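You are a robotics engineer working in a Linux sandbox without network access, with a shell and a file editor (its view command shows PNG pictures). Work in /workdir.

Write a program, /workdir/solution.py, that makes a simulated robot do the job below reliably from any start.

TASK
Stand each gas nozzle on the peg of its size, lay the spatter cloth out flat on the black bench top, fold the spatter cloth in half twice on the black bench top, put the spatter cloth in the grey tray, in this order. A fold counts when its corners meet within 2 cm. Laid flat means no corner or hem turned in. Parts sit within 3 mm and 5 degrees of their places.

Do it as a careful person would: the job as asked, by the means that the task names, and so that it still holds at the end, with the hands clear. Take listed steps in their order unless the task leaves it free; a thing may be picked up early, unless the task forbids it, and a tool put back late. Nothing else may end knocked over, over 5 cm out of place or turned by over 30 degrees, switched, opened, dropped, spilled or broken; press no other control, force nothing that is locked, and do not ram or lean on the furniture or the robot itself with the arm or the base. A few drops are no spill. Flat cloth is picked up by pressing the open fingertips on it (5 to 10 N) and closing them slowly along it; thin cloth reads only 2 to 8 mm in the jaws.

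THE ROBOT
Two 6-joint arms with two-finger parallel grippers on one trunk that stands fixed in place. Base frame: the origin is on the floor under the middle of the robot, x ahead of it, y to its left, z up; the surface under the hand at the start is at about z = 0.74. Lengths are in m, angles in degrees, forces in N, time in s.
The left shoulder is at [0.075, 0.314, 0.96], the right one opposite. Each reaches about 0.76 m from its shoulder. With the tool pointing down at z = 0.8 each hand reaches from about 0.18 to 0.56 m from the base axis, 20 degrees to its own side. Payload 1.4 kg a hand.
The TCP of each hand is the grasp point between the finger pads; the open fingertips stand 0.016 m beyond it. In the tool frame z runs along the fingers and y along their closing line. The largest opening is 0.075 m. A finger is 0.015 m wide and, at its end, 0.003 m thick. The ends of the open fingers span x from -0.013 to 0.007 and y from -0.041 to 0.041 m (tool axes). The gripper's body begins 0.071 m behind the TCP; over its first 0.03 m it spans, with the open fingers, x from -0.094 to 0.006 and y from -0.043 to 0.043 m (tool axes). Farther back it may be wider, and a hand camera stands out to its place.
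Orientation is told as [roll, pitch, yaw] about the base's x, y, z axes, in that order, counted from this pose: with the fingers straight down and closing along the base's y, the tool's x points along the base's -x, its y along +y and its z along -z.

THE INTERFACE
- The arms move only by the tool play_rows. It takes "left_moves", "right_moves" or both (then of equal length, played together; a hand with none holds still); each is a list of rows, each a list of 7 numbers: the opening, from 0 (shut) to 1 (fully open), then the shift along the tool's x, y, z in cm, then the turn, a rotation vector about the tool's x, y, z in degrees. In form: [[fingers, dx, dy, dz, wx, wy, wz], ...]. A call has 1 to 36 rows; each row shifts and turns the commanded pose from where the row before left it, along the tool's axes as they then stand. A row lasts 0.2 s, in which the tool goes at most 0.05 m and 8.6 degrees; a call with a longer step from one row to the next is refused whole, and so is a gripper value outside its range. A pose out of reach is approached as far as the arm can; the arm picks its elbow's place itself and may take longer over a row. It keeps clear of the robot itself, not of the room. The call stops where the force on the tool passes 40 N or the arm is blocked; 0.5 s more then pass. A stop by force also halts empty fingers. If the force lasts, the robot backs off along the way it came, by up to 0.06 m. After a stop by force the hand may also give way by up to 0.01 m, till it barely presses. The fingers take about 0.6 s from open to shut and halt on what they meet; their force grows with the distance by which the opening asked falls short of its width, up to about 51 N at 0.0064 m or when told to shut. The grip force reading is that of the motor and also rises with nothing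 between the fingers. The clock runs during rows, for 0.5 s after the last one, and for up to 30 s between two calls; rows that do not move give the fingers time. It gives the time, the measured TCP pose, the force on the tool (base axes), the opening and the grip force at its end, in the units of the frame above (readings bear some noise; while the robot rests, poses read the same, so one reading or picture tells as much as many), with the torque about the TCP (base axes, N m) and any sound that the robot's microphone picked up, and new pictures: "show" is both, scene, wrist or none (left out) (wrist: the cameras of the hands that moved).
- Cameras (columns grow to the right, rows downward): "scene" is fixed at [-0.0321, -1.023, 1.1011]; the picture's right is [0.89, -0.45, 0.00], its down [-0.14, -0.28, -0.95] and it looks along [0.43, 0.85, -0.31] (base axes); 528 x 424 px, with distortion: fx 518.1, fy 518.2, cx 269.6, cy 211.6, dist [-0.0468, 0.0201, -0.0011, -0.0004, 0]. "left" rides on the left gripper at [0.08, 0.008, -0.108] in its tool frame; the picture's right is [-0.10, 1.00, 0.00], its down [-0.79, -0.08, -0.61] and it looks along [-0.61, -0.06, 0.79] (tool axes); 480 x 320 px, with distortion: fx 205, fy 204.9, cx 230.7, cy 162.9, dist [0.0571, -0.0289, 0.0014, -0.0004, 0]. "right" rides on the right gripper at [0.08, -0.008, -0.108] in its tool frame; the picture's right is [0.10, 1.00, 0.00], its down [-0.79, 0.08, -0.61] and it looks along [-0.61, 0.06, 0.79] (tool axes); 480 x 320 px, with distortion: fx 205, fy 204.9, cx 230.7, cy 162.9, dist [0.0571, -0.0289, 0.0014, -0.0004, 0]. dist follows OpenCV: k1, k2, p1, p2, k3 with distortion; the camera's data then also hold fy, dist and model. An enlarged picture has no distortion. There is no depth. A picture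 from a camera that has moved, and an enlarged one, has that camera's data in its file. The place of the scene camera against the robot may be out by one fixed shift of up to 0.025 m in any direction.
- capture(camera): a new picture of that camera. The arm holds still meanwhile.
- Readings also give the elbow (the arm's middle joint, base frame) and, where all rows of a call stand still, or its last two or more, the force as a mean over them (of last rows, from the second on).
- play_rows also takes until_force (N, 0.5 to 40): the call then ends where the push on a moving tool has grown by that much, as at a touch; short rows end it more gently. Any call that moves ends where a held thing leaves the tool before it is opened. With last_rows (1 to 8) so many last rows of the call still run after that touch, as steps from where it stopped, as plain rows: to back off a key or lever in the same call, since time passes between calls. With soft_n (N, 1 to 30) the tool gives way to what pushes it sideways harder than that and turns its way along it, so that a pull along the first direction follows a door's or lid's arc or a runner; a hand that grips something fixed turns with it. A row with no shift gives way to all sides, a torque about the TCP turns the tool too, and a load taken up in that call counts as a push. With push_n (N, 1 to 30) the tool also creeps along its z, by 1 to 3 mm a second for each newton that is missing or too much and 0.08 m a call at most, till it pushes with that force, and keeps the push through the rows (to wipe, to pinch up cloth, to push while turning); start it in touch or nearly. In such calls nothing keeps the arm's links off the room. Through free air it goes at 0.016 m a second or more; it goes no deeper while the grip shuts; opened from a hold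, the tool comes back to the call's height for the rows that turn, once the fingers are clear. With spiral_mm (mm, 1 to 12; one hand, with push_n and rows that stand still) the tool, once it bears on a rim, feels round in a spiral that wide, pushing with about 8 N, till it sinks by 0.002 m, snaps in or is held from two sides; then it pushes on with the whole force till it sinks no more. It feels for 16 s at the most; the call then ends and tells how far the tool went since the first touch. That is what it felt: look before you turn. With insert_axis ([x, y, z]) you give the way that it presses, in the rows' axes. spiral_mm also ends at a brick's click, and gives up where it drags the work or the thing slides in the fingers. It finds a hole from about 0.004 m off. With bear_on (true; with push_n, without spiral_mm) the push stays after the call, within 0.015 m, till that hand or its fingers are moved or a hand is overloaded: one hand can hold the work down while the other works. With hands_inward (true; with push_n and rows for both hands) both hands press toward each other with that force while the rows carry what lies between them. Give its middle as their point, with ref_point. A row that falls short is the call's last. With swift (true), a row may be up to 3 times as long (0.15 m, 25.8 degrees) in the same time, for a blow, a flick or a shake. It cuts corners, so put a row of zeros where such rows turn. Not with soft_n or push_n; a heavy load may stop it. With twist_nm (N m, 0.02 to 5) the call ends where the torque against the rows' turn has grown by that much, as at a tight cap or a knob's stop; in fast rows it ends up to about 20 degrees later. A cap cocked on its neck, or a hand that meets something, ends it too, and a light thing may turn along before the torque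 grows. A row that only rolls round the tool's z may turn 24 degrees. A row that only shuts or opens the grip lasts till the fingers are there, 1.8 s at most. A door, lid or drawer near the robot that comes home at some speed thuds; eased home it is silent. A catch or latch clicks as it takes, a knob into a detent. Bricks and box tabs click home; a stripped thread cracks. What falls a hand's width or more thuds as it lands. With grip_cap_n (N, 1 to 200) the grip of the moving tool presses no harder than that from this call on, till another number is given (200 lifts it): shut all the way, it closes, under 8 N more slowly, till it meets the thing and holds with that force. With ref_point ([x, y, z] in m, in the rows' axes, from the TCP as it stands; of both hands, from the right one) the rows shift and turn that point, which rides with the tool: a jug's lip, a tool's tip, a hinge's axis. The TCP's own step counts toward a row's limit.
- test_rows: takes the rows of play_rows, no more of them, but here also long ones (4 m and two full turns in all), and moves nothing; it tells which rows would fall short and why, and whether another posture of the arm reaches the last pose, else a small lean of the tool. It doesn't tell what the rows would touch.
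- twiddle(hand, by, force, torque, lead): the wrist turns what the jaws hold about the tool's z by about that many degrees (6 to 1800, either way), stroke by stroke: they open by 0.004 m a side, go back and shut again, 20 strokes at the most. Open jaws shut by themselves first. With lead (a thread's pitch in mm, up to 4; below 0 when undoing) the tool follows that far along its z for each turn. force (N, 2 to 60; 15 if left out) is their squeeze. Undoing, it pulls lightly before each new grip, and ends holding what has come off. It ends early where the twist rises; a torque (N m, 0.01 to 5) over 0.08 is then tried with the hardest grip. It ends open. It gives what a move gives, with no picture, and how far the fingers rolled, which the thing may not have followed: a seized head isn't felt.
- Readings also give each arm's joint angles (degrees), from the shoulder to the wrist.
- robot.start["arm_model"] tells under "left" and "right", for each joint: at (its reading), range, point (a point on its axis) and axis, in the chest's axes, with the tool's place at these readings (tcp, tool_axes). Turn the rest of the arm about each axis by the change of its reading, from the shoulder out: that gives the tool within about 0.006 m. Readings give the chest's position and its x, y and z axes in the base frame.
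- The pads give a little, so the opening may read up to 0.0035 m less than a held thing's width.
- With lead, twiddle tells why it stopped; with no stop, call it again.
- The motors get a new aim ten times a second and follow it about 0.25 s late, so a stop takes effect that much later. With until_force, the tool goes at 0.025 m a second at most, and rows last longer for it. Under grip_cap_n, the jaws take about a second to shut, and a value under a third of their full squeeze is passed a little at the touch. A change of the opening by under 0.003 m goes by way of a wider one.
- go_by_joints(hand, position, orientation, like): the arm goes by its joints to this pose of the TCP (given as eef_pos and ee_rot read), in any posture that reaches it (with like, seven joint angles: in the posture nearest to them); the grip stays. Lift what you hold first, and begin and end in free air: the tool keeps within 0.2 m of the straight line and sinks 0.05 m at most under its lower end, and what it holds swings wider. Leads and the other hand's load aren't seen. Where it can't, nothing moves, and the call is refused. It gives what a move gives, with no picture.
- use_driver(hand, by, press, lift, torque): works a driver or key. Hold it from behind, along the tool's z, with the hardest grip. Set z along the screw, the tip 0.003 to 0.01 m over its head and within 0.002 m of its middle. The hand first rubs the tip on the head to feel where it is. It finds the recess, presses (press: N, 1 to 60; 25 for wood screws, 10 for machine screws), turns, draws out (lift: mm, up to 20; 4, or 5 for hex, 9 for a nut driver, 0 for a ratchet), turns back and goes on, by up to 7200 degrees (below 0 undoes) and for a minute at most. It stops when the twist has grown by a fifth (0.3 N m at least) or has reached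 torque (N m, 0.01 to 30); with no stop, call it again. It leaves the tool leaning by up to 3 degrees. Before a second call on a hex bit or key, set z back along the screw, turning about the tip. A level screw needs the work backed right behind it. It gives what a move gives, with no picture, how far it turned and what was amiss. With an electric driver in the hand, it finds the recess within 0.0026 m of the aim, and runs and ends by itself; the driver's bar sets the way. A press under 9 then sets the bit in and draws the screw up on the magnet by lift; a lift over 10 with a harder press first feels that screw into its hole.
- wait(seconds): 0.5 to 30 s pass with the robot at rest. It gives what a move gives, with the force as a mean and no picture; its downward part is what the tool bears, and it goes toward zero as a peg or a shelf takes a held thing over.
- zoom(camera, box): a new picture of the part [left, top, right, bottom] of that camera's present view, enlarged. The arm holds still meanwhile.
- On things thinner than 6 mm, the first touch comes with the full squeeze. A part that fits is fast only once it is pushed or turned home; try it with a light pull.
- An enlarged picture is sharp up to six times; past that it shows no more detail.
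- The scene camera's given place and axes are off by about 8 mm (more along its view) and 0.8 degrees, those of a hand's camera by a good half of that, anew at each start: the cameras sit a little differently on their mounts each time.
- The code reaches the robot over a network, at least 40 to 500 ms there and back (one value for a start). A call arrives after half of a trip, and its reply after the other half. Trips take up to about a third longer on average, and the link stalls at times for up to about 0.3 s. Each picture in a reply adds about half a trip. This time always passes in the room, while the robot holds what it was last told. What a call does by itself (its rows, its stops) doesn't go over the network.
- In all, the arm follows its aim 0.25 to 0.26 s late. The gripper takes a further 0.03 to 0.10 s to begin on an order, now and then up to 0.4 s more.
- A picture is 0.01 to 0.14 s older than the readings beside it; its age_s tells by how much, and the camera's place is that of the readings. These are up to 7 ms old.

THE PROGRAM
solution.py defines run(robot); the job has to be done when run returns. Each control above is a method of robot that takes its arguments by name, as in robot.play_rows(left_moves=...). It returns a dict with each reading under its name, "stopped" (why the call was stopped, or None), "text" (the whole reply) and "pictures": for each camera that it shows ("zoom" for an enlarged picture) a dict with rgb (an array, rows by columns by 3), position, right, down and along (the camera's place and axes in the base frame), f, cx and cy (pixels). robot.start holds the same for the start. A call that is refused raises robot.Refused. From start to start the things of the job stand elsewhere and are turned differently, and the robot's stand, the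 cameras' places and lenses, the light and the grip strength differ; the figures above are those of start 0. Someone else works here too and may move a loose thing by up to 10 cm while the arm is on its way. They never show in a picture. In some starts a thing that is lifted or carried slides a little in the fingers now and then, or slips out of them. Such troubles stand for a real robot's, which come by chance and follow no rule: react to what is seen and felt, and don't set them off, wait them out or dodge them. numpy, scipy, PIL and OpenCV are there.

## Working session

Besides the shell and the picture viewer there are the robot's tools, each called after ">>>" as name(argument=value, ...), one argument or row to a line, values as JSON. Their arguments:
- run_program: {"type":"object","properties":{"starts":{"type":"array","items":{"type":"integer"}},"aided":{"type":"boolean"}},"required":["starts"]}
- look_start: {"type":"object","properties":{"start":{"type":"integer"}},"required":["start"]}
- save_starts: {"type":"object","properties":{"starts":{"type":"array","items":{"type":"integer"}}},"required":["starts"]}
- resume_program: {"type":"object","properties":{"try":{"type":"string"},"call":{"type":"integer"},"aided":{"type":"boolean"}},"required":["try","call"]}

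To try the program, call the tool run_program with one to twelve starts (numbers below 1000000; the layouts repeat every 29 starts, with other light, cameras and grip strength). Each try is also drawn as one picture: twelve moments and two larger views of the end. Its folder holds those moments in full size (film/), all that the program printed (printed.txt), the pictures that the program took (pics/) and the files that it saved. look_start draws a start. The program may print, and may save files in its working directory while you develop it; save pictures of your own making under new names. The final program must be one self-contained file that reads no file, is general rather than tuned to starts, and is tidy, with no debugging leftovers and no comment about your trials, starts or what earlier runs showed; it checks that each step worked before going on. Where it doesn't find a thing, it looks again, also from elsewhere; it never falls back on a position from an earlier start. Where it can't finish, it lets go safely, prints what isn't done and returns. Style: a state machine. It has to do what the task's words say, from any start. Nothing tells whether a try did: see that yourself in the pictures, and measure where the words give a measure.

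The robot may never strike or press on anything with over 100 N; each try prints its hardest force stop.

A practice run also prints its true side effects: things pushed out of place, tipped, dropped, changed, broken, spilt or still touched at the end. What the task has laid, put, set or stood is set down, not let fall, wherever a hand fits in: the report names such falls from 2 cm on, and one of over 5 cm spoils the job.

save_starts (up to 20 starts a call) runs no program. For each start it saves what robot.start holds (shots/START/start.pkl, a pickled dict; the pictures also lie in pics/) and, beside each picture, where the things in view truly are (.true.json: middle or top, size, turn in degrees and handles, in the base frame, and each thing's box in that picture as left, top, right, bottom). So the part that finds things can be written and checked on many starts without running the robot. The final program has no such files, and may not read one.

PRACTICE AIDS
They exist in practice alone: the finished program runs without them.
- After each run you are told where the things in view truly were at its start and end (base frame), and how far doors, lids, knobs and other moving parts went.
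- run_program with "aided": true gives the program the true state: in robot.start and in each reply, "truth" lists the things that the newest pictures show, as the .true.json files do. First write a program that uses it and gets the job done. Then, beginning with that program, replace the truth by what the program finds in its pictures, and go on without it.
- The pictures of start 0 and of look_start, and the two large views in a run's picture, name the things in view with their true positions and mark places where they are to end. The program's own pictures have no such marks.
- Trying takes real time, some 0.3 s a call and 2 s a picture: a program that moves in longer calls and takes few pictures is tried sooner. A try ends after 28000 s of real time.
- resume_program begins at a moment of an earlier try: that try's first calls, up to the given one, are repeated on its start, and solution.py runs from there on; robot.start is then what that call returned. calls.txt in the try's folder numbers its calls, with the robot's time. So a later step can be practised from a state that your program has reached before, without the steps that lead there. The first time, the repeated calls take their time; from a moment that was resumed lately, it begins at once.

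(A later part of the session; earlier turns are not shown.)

View /workdir/view/b.png

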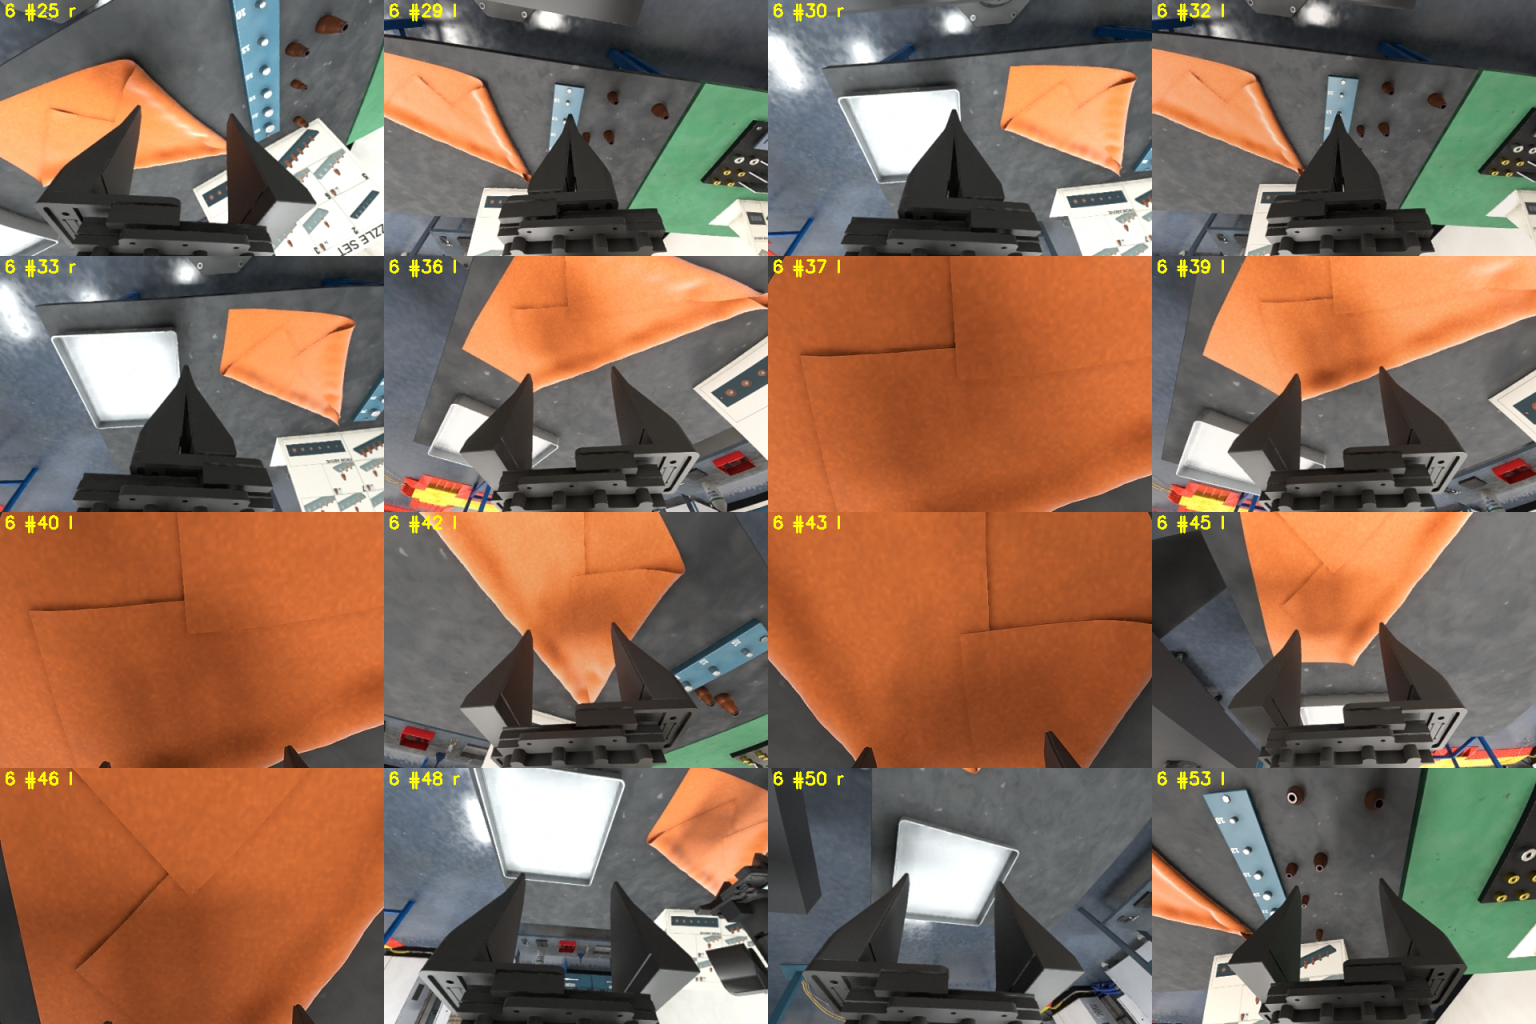

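```bash
cd /workdir && wc -l src/*.py dev/*.py && cat src/10_head.py src/20_vision.py
```

```text
    90 src/10_head.py
   362 src/20_vision.py
    49 src/25_cloth.py
   308 src/30_arm.py
   117 src/40_hands.py
    73 src/50_survey.py
     4 dev/ab.py
    96 dev/base.py
    17 dev/cal1.py
    35 dev/cal2.py
    32 dev/cal3.py
    14 dev/cal4.py
    14 dev/cal5.py
    27 dev/cal6.py
    13 dev/cal7.py
    43 dev/cal8.py
    44 dev/cal9.py
    15 dev/crop.py
    12 dev/e1.py
    12 dev/e2.py
    27 dev/e3.py
    84 dev/fit0.py
    52 dev/hook.py
     7 dev/lib.py
     7 dev/m.py
    16 dev/mont.py
    17 dev/pk.py
     9 dev/plot.py
    14 dev/st1.py
    20 dev/st2.py
    16 dev/summ.py
    61 dev/vis.py
    25 dev/x1.py
    47 dev/x10.py
    40 dev/x11.py
    45 dev/x12.py
    11 dev/x13.py
    28 dev/x14.py
    16 dev/x15.py
    15 dev/x16.py
    15 dev/x2.py
     8 dev/x3.py
    18 dev/x4.py
    42 dev/x5.py
    18 dev/x6.py
    49 dev/x7.py
    35 dev/x8.py
    19 dev/x9.py
   261 dev/xlib.py
  2399 total
"""Stand the gas nozzles on their pegs, lay the spatter cloth flat, fold it twice
and put it in the grey tray.

Everything is found with the hand cameras. The bolted peg strip serves as the
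target that tells how far each hand really lies from its readings. The job is a
state machine (class Job); each state checks its result and names the next one.
"""
import copy

import cv2
import numpy as np
from scipy.ndimage import map_coordinates
from scipy.spatial.transform import Rotation

BENCH = 0.74
UP = np.array([0.0, 0.0, 1.0])
FULL_OPENING = 0.075
TIP = 0.016  # how far the fingertips stand beyond the TCP

PLATE = np.array([0.351, 0.0727, 0.011])  # length, width, thickness of the peg strip
PEG_HEIGHT = 0.015
SIZES = (10, 13, 16, 19, 22, 25)
PEG_X = {size: (i - 2.5) * 0.053 - 0.0028 for i, size in enumerate(SIZES)}

CLOTH = (0.44, 0.35)
TRAY = np.array([0.29, 0.27, 0.035])


class Trouble(Exception):
    """A step did not work; the state machine decides what to try next."""


# ---------------------------------------------------------------- geometry

def turn(vector):
    return cv2.Rodrigues(np.asarray(vector, float))[0]


def turn_vector(matrix):
    return Rotation.from_matrix(matrix).as_rotvec()


def from_angles(roll, pitch, yaw):
    matrix = Rotation.from_euler('xyz', [roll, pitch, yaw], degrees=True).as_matrix()
    return matrix @ np.diag([-1.0, 1.0, -1.0])


def pointing(yaw, tilt=0.0):
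    """Tool axes with a level closing line and the fingers tilted forward."""
    return from_angles(0.0, -tilt, yaw)


def length(vector):
    return float(np.linalg.norm(vector))


def unit(vector):
    return np.asarray(vector, float) / (length(vector) + 1e-12)


def at(point, z):
    return np.array([point[0], point[1], z], float)


def heading(vector):
    return float(np.degrees(np.arctan2(vector[1], vector[0])))


def direction(degrees):
    return np.array([np.cos(np.radians(degrees)), np.sin(np.radians(degrees))])


def across(vector):
    return np.array([-vector[1], vector[0]])


def wrapped(degrees, period=360.0):
    return (degrees + period / 2) % period - period / 2


def ring(radius, z, x=0.0, count=32):
    angles = np.linspace(0, 2 * np.pi, count, endpoint=False)
    return np.c_[x + radius * np.cos(angles), radius * np.sin(angles), np.full(count, z)]


def lever(offset):
    """Maps a small shift and turn about a point to one about a point at this offset."""
    matrix = np.eye(6)
    matrix[:3, 3:] = np.cross(np.eye(3), offset).T
    return matrix


# ---------------------------------------------------------------- pictures

class View:
    """An undistorted picture with the place (p) and axes (R) of its camera."""

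    def __init__(self, picture):
        self.f = float(picture['f'])
        self.centre = np.array([picture['cx'], picture['cy']], float)
        self.p = np.array(picture['position'], float)
        axes = np.array([picture['right'], picture['down'], picture['along']]).T
        self.R = Rotation.from_matrix(axes).as_matrix()
        self.rgb = np.ascontiguousarray(picture['rgb'])
        self.size = np.array(self.rgb.shape[1::-1])
        if 'dist' in picture:
            ideal = np.array([[self.f, 0, self.centre[0]], [0, self.f, self.centre[1]], [0, 0, 1]])
            real = ideal.copy()
            real[1, 1] = picture.get('fy', self.f)
            maps = cv2.initUndistortRectifyMap(real, np.array(picture['dist'], float), None, ideal,
                                               tuple(self.size), cv2.CV_32FC1)
            self.rgb = cv2.remap(self.rgb, *maps, cv2.INTER_CUBIC, borderMode=cv2.BORDER_REPLICATE)
        red, green, blue = cv2.split(cv2.GaussianBlur(self.rgb.astype(np.float32), (0, 0), 0.8))
        warmth = (red - blue) / (red + blue + 20)
        self.light = np.log(red + green + blue + 30)
        grey = (np.abs(warmth) < 0.2) & (self.light < 6.1)
        self.warmth = warmth - (np.median(warmth[grey]) if grey.sum() > 2000 else 0.0)
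        self.redness = (red - green) / (red + green + 20)
        self.hidden = np.zeros(self.light.shape, np.uint8)

    def moved(self, change):
        view = copy.copy(self)
        view.p, view.R = self.p + change[:3], turn(change[3:]) @ self.R
        return view

    def local(self, points):
        return (np.atleast_2d(points) - self.p) @ self.R

    def flatten(self, local):
        return self.f * local[:, :2] / np.maximum(local[:, 2:], 1e-3) + self.centre

    def pixels(self, points):
        return self.flatten(self.local(points))

    def on_plane(self, pixels, z):
        pixels = np.atleast_2d(pixels)
        rays = np.c_[(pixels - self.centre) / self.f, np.ones(len(pixels))] @ self.R.T
        return self.p + rays * (z - self.p[2]) / np.minimum(rays[:, 2:], -1e-3)

    def shows(self, points, margin=2):
        pixels = self.pixels(points)
        inside = ((pixels >= margin) & (pixels < self.size - 1 - margin)).all(1)
        cells = pixels[inside].round().astype(int)
        inside[inside] = self.hidden[cells[:, 1], cells[:, 0]] == 0
        return inside

    def from_above(self, image, grid, z):
        """The image on a level plane, and where on that plane it is really seen."""
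        points = grid.points(z)
        pixels = self.pixels(points).astype(np.float32).reshape(*grid.shape, 2)
        return (cv2.remap(image, pixels, None, cv2.INTER_LINEAR),
                self.shows(points).reshape(grid.shape))


class Grid:
    """A map of the bench: rows run along x, columns along y."""

    def __init__(self, low, high, step):
        self.low, self.step = np.array(low[:2], float), step
        self.shape = tuple(np.ceil((np.array(high[:2]) - self.low) / step).astype(int))

    def points(self, z):
        cells = np.indices(self.shape).reshape(2, -1).T
        return np.c_[self.place(cells), np.full(len(cells), z)]

    def place(self, cells):
        return self.low + np.asarray(cells) * self.step

    def cell(self, places):
        return (np.asarray(places)[..., :2] - self.low) / self.step


def outline(view, vertices, R, t, gap):
    """Points along the outline of a convex body, with their outward normals in the picture."""
    local = vertices @ R.T + t
    ahead = local[:, 2] > 0.03
    if ahead.sum() < 3:
        return np.zeros((0, 3)), np.zeros((0, 2))
    vertices, local = vertices[ahead], local[ahead]
    pixels = view.flatten(local)
    first = cv2.convexHull(pixels.astype(np.float32), returnPoints=False).ravel()
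    second = np.roll(first, -1)
    sides = pixels[second] - pixels[first]
    lengths = np.linalg.norm(sides, axis=1) + 1e-9
    ends = np.r_[0, np.cumsum(lengths)]
    along = np.arange(0, ends[-1], gap)
    side = np.searchsorted(ends, along, 'right') - 1
    share = (along - ends[side]) / lengths[side]
    near, far = local[first[side], 2], local[second[side], 2]
    share = (share * near / (share * near + (1 - share) * far))[:, None]
    points = vertices[first[side]] * (1 - share) + vertices[second[side]] * share
    return points, sides[side][:, ::-1] * [1, -1] / lengths[side, None]


def seek_edges(image, pixels, normals, reach, least):
    """The steepest fall of the image along each normal, and whether it is a real edge."""
    steps = np.arange(-reach - 1, reach + 1.01, 0.5)
    line = pixels[:, None] + steps[None, :, None] * normals[:, None]
    values = map_coordinates(image, [line[..., 1], line[..., 0]], order=1, mode='nearest')
    fall = -2 * np.gradient(values, axis=1)
    best = np.argmax(fall[:, 2:-2] * (1 - 0.3 * (steps[2:-2] / reach) ** 2), axis=1) + 2
    before, peak, after = (fall[np.arange(len(best)), best + k] for k in (-1, 0, 1))
    fine = np.clip((before - after) / (2 * (before - 2 * peak + after) - 1e-9), -1, 1)
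    return pixels + (steps[best] + fine / 2)[:, None] * normals, peak > least


def robust_steps(misfit, x, sigma, scale):
    """Gauss-Newton steps with a prior at zero; also gives the information in the data."""
    for _ in range(2):
        errors = misfit(x)
        slopes = np.array([(misfit(x + 1e-5 * e) - errors) / 1e-5 for e in np.eye(len(x))])
        weighted = slopes / (scale ** 2 + errors ** 2) / 8
        information = weighted @ slopes.T
        x = x - np.linalg.solve(information + np.diag(sigma ** -2.0),
                                weighted @ errors + x / sigma ** 2)
    return x, information


class Fit:
    """Pulls a model onto the edges of a picture.

    parts: (vertices, image, least edge, gap in pixels, top of the usable outline) each;
    placing(x) gives the model's turn and shift in the camera's axes.
    """

    def __init__(self, view, parts, placing, sigma, reaches, x=None):
        sigma = np.array(sigma, float)
        self.x = np.zeros(len(sigma)) if x is None else x
        self.information = np.zeros((len(sigma),) * 2)
        self.hits, self.share, self.part_hits, self.spread = 0, 0.0, np.zeros(len(parts)), np.inf
        for reach in reaches:
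            R, t = placing(self.x)
            found = [self.edges(view, part, R, t, reach) for part in parts]
            points, normals, edges, real = (np.concatenate(column) for column in zip(*found))
            if real.sum() < 6:
                return

            def misfit(x, use=real):
                R, t = placing(x)
                return ((view.flatten(points[use] @ R.T + t) - edges[use]) * normals[use]).sum(1)

            self.x, self.information = robust_steps(misfit, self.x, sigma, max(0.5, reach / 5))
        errors = np.abs(misfit(self.x, slice(None)))
        close = real & (errors < 0.7 + view.f / 1200)
        self.hits, self.share = int(close.sum()), float(close.mean())
        self.spread = float(np.where(real, np.minimum(errors, reach), reach).mean())
        borders = np.cumsum([len(part[0]) for part in found])[:-1]
        self.part_hits = np.array([part.sum() for part in np.split(close, borders)])

    @staticmethod
    def edges(view, part, R, t, reach):
        vertices, image, least, gap, top = part
        points, normals = outline(view, vertices, R, t, gap)
        local = points @ R.T + t
        keep = view.shows(local @ view.R.T + view.p) & (points[:, 2] <= top)
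        if not keep.any():
            return np.zeros((0, 3)), np.zeros((0, 2)), np.zeros((0, 2)), np.zeros(0, bool)
        edges, real = seek_edges(image, view.flatten(local[keep]), normals[keep], reach, least)
        return points[keep], normals[keep], edges, real


# ---------------------------------------------------------------- the fingers in the picture

def finger_outline(opening):
    """Points on the outline of both fingertips and the way it runs there (tool axes)."""
    corners = np.array([[0.0065, 0.0063, -0.008], [0.0065, 0.0023, 0.014], [0.0065, 0, 0.014],
                        [-0.005, 0, 0.014], [-0.0248, 0, -0.011]]) + [0, opening / 2, 0]
    points, ways = [], []
    for side in (-1, 1):
        chain = corners * [1, side, 1]
        for start, end, count in zip(chain, chain[1:], (10, 3, 5, 8)):
            points += [start + (k + 0.5) / count * (end - start) for k in range(count)]
            ways += [(end - start) * side] * count
    return np.array(points), np.array(ways)


def finger_shift(view, light, R, t, opening):
    """How far the fingers lie from where the camera's nominal mount would put them."""
    points, ways = finger_outline(opening)

    def pixels(points):
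        return view.flatten(points @ R.T + t)

    runs = pixels(points + 0.01 * ways) - pixels(points)
    normals = runs[:, ::-1] * [-1, 1] / np.linalg.norm(runs, axis=1)[:, None]
    down, right = np.gradient(light)
    trials = np.mgrid[-14:15, -14:15, -14:15:2].reshape(3, -1).T / 1000
    cells = pixels((points + trials[:, None]).reshape(-1, 3)).round().astype(int)
    columns, rows = cells.reshape(len(trials), -1, 2).transpose(2, 0, 1)
    rise = right[rows, columns] * normals[:, 0] + down[rows, columns] * normals[:, 1]
    shift = trials[np.clip(rise, -0.05, 0.12).sum(1).argmax()]
    for _ in range(3):
        edges, real = seek_edges(-light, pixels(points + shift), normals, 2, 0.02)

        def misfit(x):
            return ((pixels(points + x) - edges) * normals).sum(1)[real]

        shift, _ = robust_steps(misfit, shift, np.full(3, 0.005), 0.2)
    return shift, (np.abs(misfit(shift)) < 0.6).sum() / len(points)


def gripper_bodies(opening):
    """Convex pieces that cover the fingers and the gripper's body (tool axes)."""
    lower = np.array([[0.007, 0, 0.016], [0.007, 0.003, 0.016], [-0.007, 0, 0.016],
                      [0.007, 0.008, -0.012], [-0.028, 0, -0.012], [-0.028, 0.004, -0.012]])
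    upper = np.array([[0.008, 0, -0.06], [0.008, 0.029, -0.06], [-0.075, 0, -0.06],
                      [-0.075, 0.012, -0.06], [0.006, 0.022, -0.08], [-0.09, 0, -0.075]])
    pieces = [lower, np.vstack([lower[3:], [[0.007, 0, -0.012]], upper])]
    body = np.array([[x, y, z] for x in (-0.094, 0.008) for y in (-0.05, 0.05)
                     for z in (-0.068, -0.1)])
    return [(piece + [0, opening / 2, 0]) * [1, side, 1]
            for piece in pieces for side in (-1, 1)] + [body]


# ---------------------------------------------------------------- the peg strip

PLATE_BODY = np.array([[x, y, z] for x in np.linspace(-PLATE[0] / 2, PLATE[0] / 2, 36)
                       for y in (-PLATE[1] / 2, PLATE[1] / 2) for z in (0, PLATE[2])])
PEG_HEADS = [np.vstack([ring(size / 2000 - 0.00035, PLATE[2] + PEG_HEIGHT - 0.0019, x),
                        ring(size / 2000 - 0.00125, PLATE[2] + PEG_HEIGHT, x)])
             for size, x in PEG_X.items()]


class Strip:
    """Where the peg strip lies; its own x runs from the smallest peg to the largest."""

    def __init__(self, x, y, yaw):
        self.pose = np.array([x, y, yaw])
        self.p, self.R = np.array([x, y, BENCH]), turn(UP * yaw)

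    def point(self, x, y=0.0, z=0.0):
        return self.p + self.R @ [x, y, z]

    def seat(self, size):
        return self.point(PEG_X[size], 0.0, PLATE[2])

    def covers(self, point, margin=0.0):
        return bool((np.abs((point - self.p) @ self.R)[:2] < PLATE[:2] / 2 + margin).all())

    def fit(self, view, sigma, reaches, x=None):
        """Fits the correction of the camera's pose that puts the strip on its picture."""
        view = copy.copy(view)
        brown = cv2.dilate((view.warmth > 0.22).astype(np.uint8), np.ones((7, 7)))
        view.hidden = view.hidden | brown
        parts = [(PLATE_BODY, -view.warmth, 0.012, 8, 1.0)]
        parts += [(head, view.warmth, 0.012, 3, 1.0) for head in PEG_HEADS]

        def placing(x):
            back = (turn(x[3:]) @ view.R).T
            return back @ self.R, back @ (self.p - view.p - x[:3])

        return Fit(view, parts, placing, np.repeat(sigma, 3), reaches, x)

    def search(self, view, sigma):
        """Like fit, for a camera whose pose may be degrees out."""
        starts = [np.r_[0, 0, 0, x, y, 0] * sigma[1] for x in (-1, 0, 1) for y in (-1, 0, 1)]
        fits = [self.fit(view, sigma, (14, 9, 6, 4, 2), x) for x in starts]
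        return max(fits, key=lambda fit: fit.hits)


def spot_strip(view):
    """A rough place of the strip: the best match of a blue bar in the view from above."""
    grid = Grid(view.p[:2] - 0.55, view.p[:2] + 0.55, 0.005)
    warmth, seen = view.from_above(view.warmth, grid, BENCH + PLATE[2])
    redness, _ = view.from_above(view.redness, grid, BENCH + PLATE[2])
    light, _ = view.from_above(view.light, grid, BENCH + PLATE[2])
    blue = (seen & (warmth < -0.06) & (redness < -0.04) & (light > 5.0)).astype(np.float32)
    plain = (seen & (np.abs(warmth) < 0.06)).astype(np.float32)
    offsets = np.stack(np.mgrid[-42:43, -42:43], -1) * grid.step
    best = (0.0, None)
    for yaw in range(-90, 90, 6):
        x, y = np.abs(offsets @ direction(yaw)), np.abs(offsets @ across(direction(yaw)))
        bar = (x < PLATE[0] / 2) & (y < PLATE[1] / 2)
        rim = (x < PLATE[0] / 2 + 0.02) & (y < PLATE[1] / 2 + 0.02) & ~bar
        kernel = (bar / bar.sum() - rim / rim.sum()).astype(np.float32)
        match = cv2.filter2D(blue - 0.3 * plain, -1, kernel, borderType=cv2.BORDER_CONSTANT)
        if match.max() > best[0]:
            place = grid.place(np.unravel_index(match.argmax(), grid.shape))
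            best = (match.max(), Strip(*place, np.radians(yaw)))
    return best[1] if best[0] > 0.3 else None


# ---------------------------------------------------------------- nozzles

def nozzle_radius(size):
    return size / 2000 + 0.0033


def nozzle_height(size):
    return 0.024 + 0.0009 * size


def nozzle_rings(size):
    """Foot, shoulder, neck and mouth of a nozzle, and the bore in its mouth."""
    radius, height = nozzle_radius(size), nozzle_height(size)
    neck = 0.48 * radius + 0.0015
    body = np.vstack([ring(radius - 0.0004, 0.0), ring(radius, 0.39 * height),
                      ring(neck, height - 0.003), ring(neck - 0.0009, height)])
    return body, ring(0.342 * radius, height)


class Nozzle:
    """A nozzle as fitted to a picture: the middle of its foot (p) and its axis."""

    def __init__(self, view, size, p, axis, sigma, reaches):
        body, bore = nozzle_rings(size)
        parts = [(body, view.warmth, 0.02, 2.5, nozzle_height(size) - 0.0035)]
        if unit(view.p - p) @ axis > 0.25:
            parts.append((bore, -view.light, 0.06, 2.5, 1.0))
        axes = Rotation.align_vectors([axis], [UP])[0].as_matrix()
        middle = UP * nozzle_height(size) / 2
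        centre = p + axes @ middle

        def placing(x):
            R = turn(x[3:]) @ axes
            return view.R.T @ R, view.R.T @ (centre + x[:3] - R @ middle - view.p)

        fit = Fit(view, parts, placing, sigma, reaches)
        self.size, self.axis = size, turn(fit.x[3:]) @ axis
        self.centre = centre + fit.x[:3]
        self.p = self.centre - self.axis * middle[2]
        self.share, self.hits, self.spread = fit.share, fit.hits, fit.spread
        self.detail = view.f / length(self.centre - view.p)

    @property
    def upright(self):
        return self.axis[2] > 0.9


def brown_spots(view):
    """Places on the bench where something of a nozzle's colour and bulk is seen."""
    brown = (view.warmth > 0.15) & (view.redness > 0.08) & (view.hidden == 0)
    brown = cv2.morphologyEx(brown.astype(np.uint8), cv2.MORPH_OPEN, np.ones((3, 3)))
    count, labels, boxes, middles = cv2.connectedComponentsWithStats(brown)
    spots = []
    for k in range(1, count):
        place = view.on_plane(middles[k], BENCH + 0.015)[0]
        distance = length(place - view.p)
        area = boxes[k, 4] * (view.local(place)[0, 2] / view.f) ** 2
        dark = np.median(view.light[labels == k]) < 5.8
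        if distance < 0.55 and 0.00006 < area < 0.0035 and dark:
            spots.append(place)
    return spots


def standing_nozzle(view, place, z=BENCH, sizes=SIZES):
    """The best fit of an upright nozzle near this place."""
    reach = np.clip(0.007 * view.f / length(place - view.p), 4, 30)
    sigma = [0.01, 0.01, 0.001, 0.005, 0.005, 0.005]
    reaches = (reach, reach * 0.6, max(2.5, reach * 0.3), 2.5)
    fits = [Nozzle(view, size, at(place, z), UP, sigma, reaches) for size in sizes]
    return min(fits, key=lambda nozzle: nozzle.spread if nozzle.hits > 8 else np.inf)
```

```bash
cd /workdir && cat src/25_cloth.py src/30_arm.py
```

```text
# ---------------------------------------------------------------- the cloth in the picture

def cloth_mask(view):
    orange = (view.warmth > 0.25) & (view.redness > 0.08) & (view.hidden == 0)
    return cv2.morphologyEx(orange.astype(np.uint8), cv2.MORPH_OPEN, np.ones((3, 3)))


def cloth_edges(view, z):
    """Points of the cloth's outline that are really seen, on a level plane."""
    contours, _ = cv2.findContours(cloth_mask(view), cv2.RETR_EXTERNAL, cv2.CHAIN_APPROX_NONE)
    least = (0.05 * view.f / (view.p[2] - z)) ** 2 / 4
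    pixels = [contour[:, 0] for contour in contours if cv2.contourArea(contour) > least]
    if not pixels:
        return np.zeros((0, 2))
    pixels = np.vstack(pixels)
    margin = 2 * int(2 + view.f / 80) + 1
    blind = cv2.dilate(view.hidden, np.ones((margin, margin)))
    blind[[0, -1]] = blind[:, [0, -1]] = 1
    return view.on_plane(pixels[blind[pixels[:, 1], pixels[:, 0]] == 0], z)[:, :2]


class Corner:
    """A corner of an outline, the ways in which its two hems leave it, and its bluntness."""

    def __init__(self, edges, guess, ways, within=0.04, span=0.045):
        near = edges[np.linalg.norm(edges - guess, axis=1) < within + span]
        self.found = len(near) > 10
        if not self.found:
            return
        self.p = near[np.argmin(near @ (ways[0] + ways[1]))]
        offsets = edges - self.p
        distances = np.linalg.norm(offsets, axis=1)
        middles, self.ways = [], []
        for way, other in (ways, ways[::-1]):
            hem = edges[(distances > 0.004) & (distances < span) & (offsets @ way > offsets @ other)]
            if len(hem) < 5 or np.ptp(hem @ way) < 0.012:
                self.found = False
                return
            line = cv2.fitLine(hem.astype(np.float32), cv2.DIST_L1, 0, 1e-4, 1e-3).ravel()
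            middles.append(line[2:])
            self.ways.append(line[:2] * np.sign(line[:2] @ way))
        self.angle = float(np.degrees(np.arccos(np.clip(self.ways[0] @ self.ways[1], -1, 1))))
        self.found = length(self.p - guess) < within and 50 < self.angle < 130

    def inside(self, first, second):
        """The place so far along the first hem and so far along the second."""
        return self.p + self.ways[0] * first + self.ways[1] * second


# ---------------------------------------------------------------- arms

class Chain:
    """The kinematics of one arm."""

    def __init__(self, model, chest):
        self.moving = [k for k, axis in enumerate(model['axis']) if length(axis) > 0.5]
        self.rest = np.radians(model['at'])[self.moving]
        self.low, self.high = np.radians(model['range'])[self.moving].T
        self.points = np.array(model['point'])[self.moving] + chest
        self.axes = np.array([unit(model['axis'][k]) for k in self.moving])
        self.tcp = np.array(model['tcp']) + chest
        self.tool = Rotation.from_matrix(np.array(model['tool_axes']).T).as_matrix()
        self.shoulder = self.points[0]

    def forward(self, joints):
        R, t, axes, points = np.eye(3), np.zeros(3), [], []
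        for axis, point, angle in zip(self.axes, self.points, joints - self.rest):
            axes.append(R @ axis)
            points.append(R @ point + t)
            step = turn(axis * angle)
            R, t = R @ step, t + R @ (point - step @ point)
        p = R @ self.tcp + t
        return p, R @ self.tool, np.vstack([np.cross(axes, p - np.array(points)).T, np.array(axes).T])

    def solve(self, p, R):
        """Joint angles for this pose and whether they reach it."""
        azimuth = heading(p - self.shoulder)
        swing = np.radians([azimuth, azimuth - heading(np.cross(R[:, 1], UP))])
        joints = np.radians([0.0, 30.0, 90.0, 50.0, 90.0, 0.0])
        joints[0] = swing[0] * self.axes[0, 2]
        joints[5] = swing[1] * self.axes[0, 2]
        previous = np.inf
        for count in range(25):
            now, axes, jacobian = self.forward(joints)
            error = np.r_[p - now, 0.2 * cv2.Rodrigues(R @ axes.T)[0].ravel()]
            if length(error) < 5e-4 or (count > 5 and length(error) > 0.97 * previous):
                break
            previous = length(error)
            jacobian[3:] *= 0.2
            step = np.linalg.solve(jacobian.T @ jacobian + 2e-5 * np.eye(6), jacobian.T @ error)
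            joints = np.clip(joints + step * min(1.0, 0.5 / np.abs(step).max()), self.low, self.high)
        return joints, length(error) < 5e-4

    def reaches(self, p, R):
        """Whether the pose lies in reach with some room to every limit."""
        joints, solved = self.solve(p, R)
        room = np.minimum(joints - self.low, self.high - joints).min()
        return solved and room > np.radians(4) and joints[2] > np.radians(32)


def row_count(shift, swing, step):
    return int(max(1, np.ceil(length(shift) / step), np.ceil(np.degrees(length(swing)) / 7.5)))


class Arm:
    """One arm with its camera. Poses are the true ones, as far as they are known."""

    SIGMA = np.r_[[0.02] * 6, [0.004] * 3, [0.025] * 3, [0.001] * 3, [0.012] * 3]
    STIFFNESS = np.array([80.0, 80.0, 80.0, 10.0, 10.0, 10.0])  # of the joints, N m per radian

    def __init__(self, link, name):
        start = link.robot.start
        self.link, self.name = link, name
        self.side = 1 if name == 'left' else -1
        self.chain = Chain(link.model[name], np.array(start['chest position']))
        self.grip = min(1.0, self.width / FULL_OPENING)
        self.offsets = np.zeros(len(self.SIGMA))  # of the joints, in base axes, in tool axes
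        self.shift = np.zeros(3)  # of the fingers against the camera
        self.roll = 0.0  # at which both fingertips last bore alike
        p, R = self.reading()
        self.lens = View(link.picture(name))
        self.mount_p, self.mount_R = R.T @ (self.lens.p - p), R.T @ self.lens.R

    def value(self, key):
        return self.link.reading[f'{self.name}_{key}']

    @property
    def width(self):
        return self.value('gripper_width')

    def reading(self):
        return np.array(self.value('eef_pos')), from_angles(*self.value('ee_rot'))

    def joints(self):
        return np.radians(self.value('joint angles'))[self.chain.moving]

    def error_basis(self, joints):
        _, R, jacobian = self.chain.forward(joints)
        return np.hstack([jacobian, np.eye(6), np.kron(np.eye(2), R)])

    def pose(self):
        p, R = self.reading()
        error = self.error_basis(self.joints()) @ self.offsets
        return p + error[:3], turn(error[3:]) @ R

    def as_read(self, p, R):
        error = self.error_basis(self.chain.solve(p, R)[0]) @ self.offsets
        return p - error[:3], turn(-error[3:]) @ R

    def yielding(self, force):
        """The change of the command that makes the tool press down where it stands."""
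        jacobian = self.chain.forward(self.joints())[2]
        return -force * (jacobian / self.STIFFNESS) @ jacobian[2]

    def tip_moment(self):
        """The torque that tells which fingertip bears more."""
        R = self.pose()[1]
        moment = np.array(self.value('moment')) - np.cross(R[:, 2] * TIP, self.value('ft_force'))
        return float(moment @ rolling_axis(R))

    def rows(self, path, step=0.04, counts=None):
        """Rows through the poses (p, R, grip) of a path; counts fixes the rows of each leg."""
        rows, (p, R) = [], self.reading()
        for leg, (goal_p, goal_R, grip) in enumerate(path):
            goal_p, goal_R = self.as_read(np.asarray(goal_p, float), goal_R)
            swing = turn_vector(R.T @ goal_R)
            number = counts[leg] if counts else row_count(goal_p - p, swing, step)
            for k in range(number):
                shift = (R @ turn(swing * k / number)).T @ (goal_p - p) * 100 / number
                rows.append([grip, *shift, *np.degrees(swing / number)])
            p, R = goal_p, goal_R
        return rows

    def play(self, rows, **options):
        return self.link.play({self: rows}, **options)

    def move(self, p, R=None, grip=None, step=0.04, within=0.012, tries=3):
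        """Goes straight to a pose, and on until it is there; tells whether it got there."""
        R = self.pose()[1] if R is None else R
        grip = self.grip if grip is None else grip
        for _ in range(tries):
            self.play(self.rows([(p, R, grip)], step))
            now_p, now_R = self.pose()
            if length(now_p - p) < within and length(turn_vector(now_R.T @ R)) < 0.02 + 3 * within:
                return True
        return False

    def travel(self, p, R, grip=None, height=0.87):
        """Goes to a pose in free air, by way of a safe height."""
        grip = self.grip if grip is None else grip
        now_p, now_R = self.pose()
        path = []
        if now_p[2] < height - 0.015:
            path.append((at(now_p, height), now_R, self.grip))
        start_yaw, end_yaw = (heading(np.cross(axes[:, 1], UP)) for axes in (now_R, R))
        if abs(start_yaw - end_yaw) > 120:
            middle = at((now_p + p) / 2, max(height, (now_p[2] + p[2]) / 2))
            path.append((middle, pointing((start_yaw + end_yaw) / 2, 10), grip))
        if p[2] < height - 0.015:
            path.append((at(p, height), R, grip))
        self.play(self.rows(path + [(p, R, grip)], 0.045))
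        return length(self.pose()[0] - p) < 0.012 or self.move(p, R, grip, tries=2)

    def set_grip(self, opening, **options):
        return self.play([[opening / FULL_OPENING, 0, 0, 0, 0, 0, 0]], **options)

    def park(self):
        place = self.chain.shoulder + [0.17, 0.15 * self.side, 0]
        self.travel(at(place, 0.96), pointing(25 * self.side), 1.0, height=0.9)

    def leaning(self, p, R, lean):
        """The axes R leant away from the shoulder, which lengthens the reach."""
        outward = unit(at(p - self.chain.shoulder, 0))
        return turn(np.cross(outward, UP) * np.radians(lean)) @ R

    def viewpoint(self, target, distance, yaw, lowest=0.86):
        """A pose in reach from which the camera sees the target above the fingers."""
        sight = self.mount_p + self.mount_R @ unit([0.0, -0.42, 1.0]) * distance
        options = [(lean, off) for lean in (0, 8, 16, 24, 32, 40, 48, -10)
                   for off in (0, 15, -15, 30, -30, 50, -50)]
        for lean, off in sorted(options, key=lambda o: abs(o[0]) + 0.6 * abs(o[1])):
            R = self.leaning(target, pointing(yaw + off), lean)
            p = target - R @ sight
            p = at(p, max(p[2], lowest))
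            if self.chain.reaches(p, R):
                return p, R
        return None

    def look_at(self, target, distance, yaw):
        pose = self.viewpoint(target, distance, yaw)
        if pose is None:
            return None
        self.travel(*pose, grip=1.0)
        return self.look()

    def tilted(self, p, yaw, least=0):
        """The least tilted axes with a level closing line that reach the place, or None."""
        for tilt in range(least, 61, 5):
            if self.chain.reaches(np.asarray(p, float), pointing(yaw, tilt)):
                return pointing(yaw, tilt)
        return None

    def look_from(self, p, yaw):
        p = np.array(p, float)
        for lean in range(0, 50, 8):
            R = self.leaning(p, pointing(yaw), lean)
            if self.chain.reaches(p, R):
                break
        self.travel(p, R, grip=1.0)
        return self.look()

    def look(self, around=None, margin=0.0):
        """A picture, enlarged to the given points if there are any."""
        box = None
        if around is not None:
            lens = copy.copy(self.lens)
            p, R = self.pose()
            lens.p, lens.R = p + R @ (self.mount_p - self.shift), R @ self.mount_R
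            pixels = np.clip(lens.pixels(around), 0, lens.size)
            pad = 2 * margin * lens.f / max(0.08, lens.local(around)[:, 2].mean())
            size = lens.size * np.clip(((np.ptp(pixels, axis=0) + pad) / lens.size).max(), 0.2, 0.9)
            corner = np.clip((pixels.min(0) + pixels.max(0) - size) / 2, 0, lens.size - size)
            box = [int(value) for value in (*corner, *(corner + size))]
        view = View(self.link.picture(self.name, box))
        view.read_R = view.R @ self.mount_R.T
        view.read_p = view.p - view.read_R @ self.mount_p
        view.arm, view.basis, view.opening = self, self.error_basis(self.joints()), self.width
        return self.placed(view)

    def placed(self, view):
        """The view with its camera where it is now believed to have been."""
        error = view.basis @ self.offsets
        view.tool_p, view.tool_R = view.read_p + error[:3], turn(error[3:]) @ view.read_R
        view.p = view.tool_p + view.tool_R @ (self.mount_p - self.shift)
        view.R = view.tool_R @ self.mount_R
        view.hidden = np.zeros_like(view.hidden)
        for body in gripper_bodies(view.opening):
            pixels = view.pixels(body @ view.tool_R.T + view.tool_p).round().astype(np.int32)
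            cv2.fillConvexPoly(view.hidden, cv2.convexHull(pixels), 1)
        return view

    def find_fingers(self, views):
        """Measures how the camera sits on its mount from views with the fingers open."""
        light = np.mean([view.light for view in views], axis=0)
        shift, share = finger_shift(views[0], light, self.mount_R.T, -self.mount_R.T @ self.mount_p,
                                    views[0].opening)
        if share > 0.6:
            self.shift = shift
        return share > 0.6


class Link:
    """The calls to the robot and its latest readings."""

    def __init__(self, robot):
        self.robot, self.reading = robot, robot.start
        self.model = robot.start['arm_model']

    def picture(self, camera, box=None):
        if box is None:
            return self.robot.capture(camera=camera)['pictures'][camera]
        return self.robot.zoom(camera=camera, box=box)['pictures']['zoom']

    def play(self, moves, **options):
        """Plays the rows of one or both arms; tells why they were stopped, if they were."""
        for first in range(0, len(next(iter(moves.values()))), 36):
            part = {arm: [[float(value) for value in row] for row in rows[first:first + 36]]
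                    for arm, rows in moves.items()}
            self.reading = self.robot.play_rows(
                **{f'{arm.name}_moves': rows for arm, rows in part.items()}, **options)
            for arm, rows in part.items():
                arm.grip = rows[-1][0]
            if self.reading['stopped']:
                return self.reading['stopped']
        return None

    def wait(self, seconds):
        self.reading = self.robot.wait(seconds=seconds)


class Calibration:
    """Estimates the strip's place and both arms' offsets from all views of the strip."""

    LOOSENESS = np.diag(np.r_[[0.0012] * 3, [0.004] * 3] ** 2)

    def __init__(self, arms, strip):
        self.arms, self.first, self.strip = arms, strip, strip
        self.equations = []

    def add(self, view, fit):
        self.add_all([(view, fit)])

    def add_all(self, sightings):
        """Takes in fits of the strip to views that their arms have just placed."""
        self.equations += [self.equation(view, fit) for view, fit in sightings]
        sigma = np.r_[Arm.SIGMA, Arm.SIGMA, 0.05, 0.05, 0.2]
        matrix = np.diag(sigma ** -2) + sum(a.T @ w @ a for a, w, _ in self.equations)
        state = np.linalg.solve(matrix, sum(a.T @ w @ b for a, w, b in self.equations))
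        for arm, offsets in zip(self.arms, state[:-3].reshape(2, -1)):
            arm.offsets = offsets
        self.strip = Strip(*(self.first.pose + state[-3:]))

    def equation(self, view, fit):
        arm, count = view.arm, len(Arm.SIGMA)
        to_tool = lever(view.tool_p - view.p)
        from_tool = np.linalg.inv(to_tool)
        information = from_tool.T @ fit.information @ from_tool
        information = np.linalg.solve(np.eye(6) + information @ self.LOOSENESS, information)
        sliding = lever(view.tool_p - self.strip.p)[:, [0, 1, 5]]
        row = np.zeros((6, 2 * count + 3))
        row[:, count * self.arms.index(arm):][:, :count] = view.basis
        row[:, -3:] = -sliding
        seen = (to_tool @ fit.x + view.basis @ arm.offsets
                - sliding @ (self.strip.pose - self.first.pose))
        return row, information, seen
```

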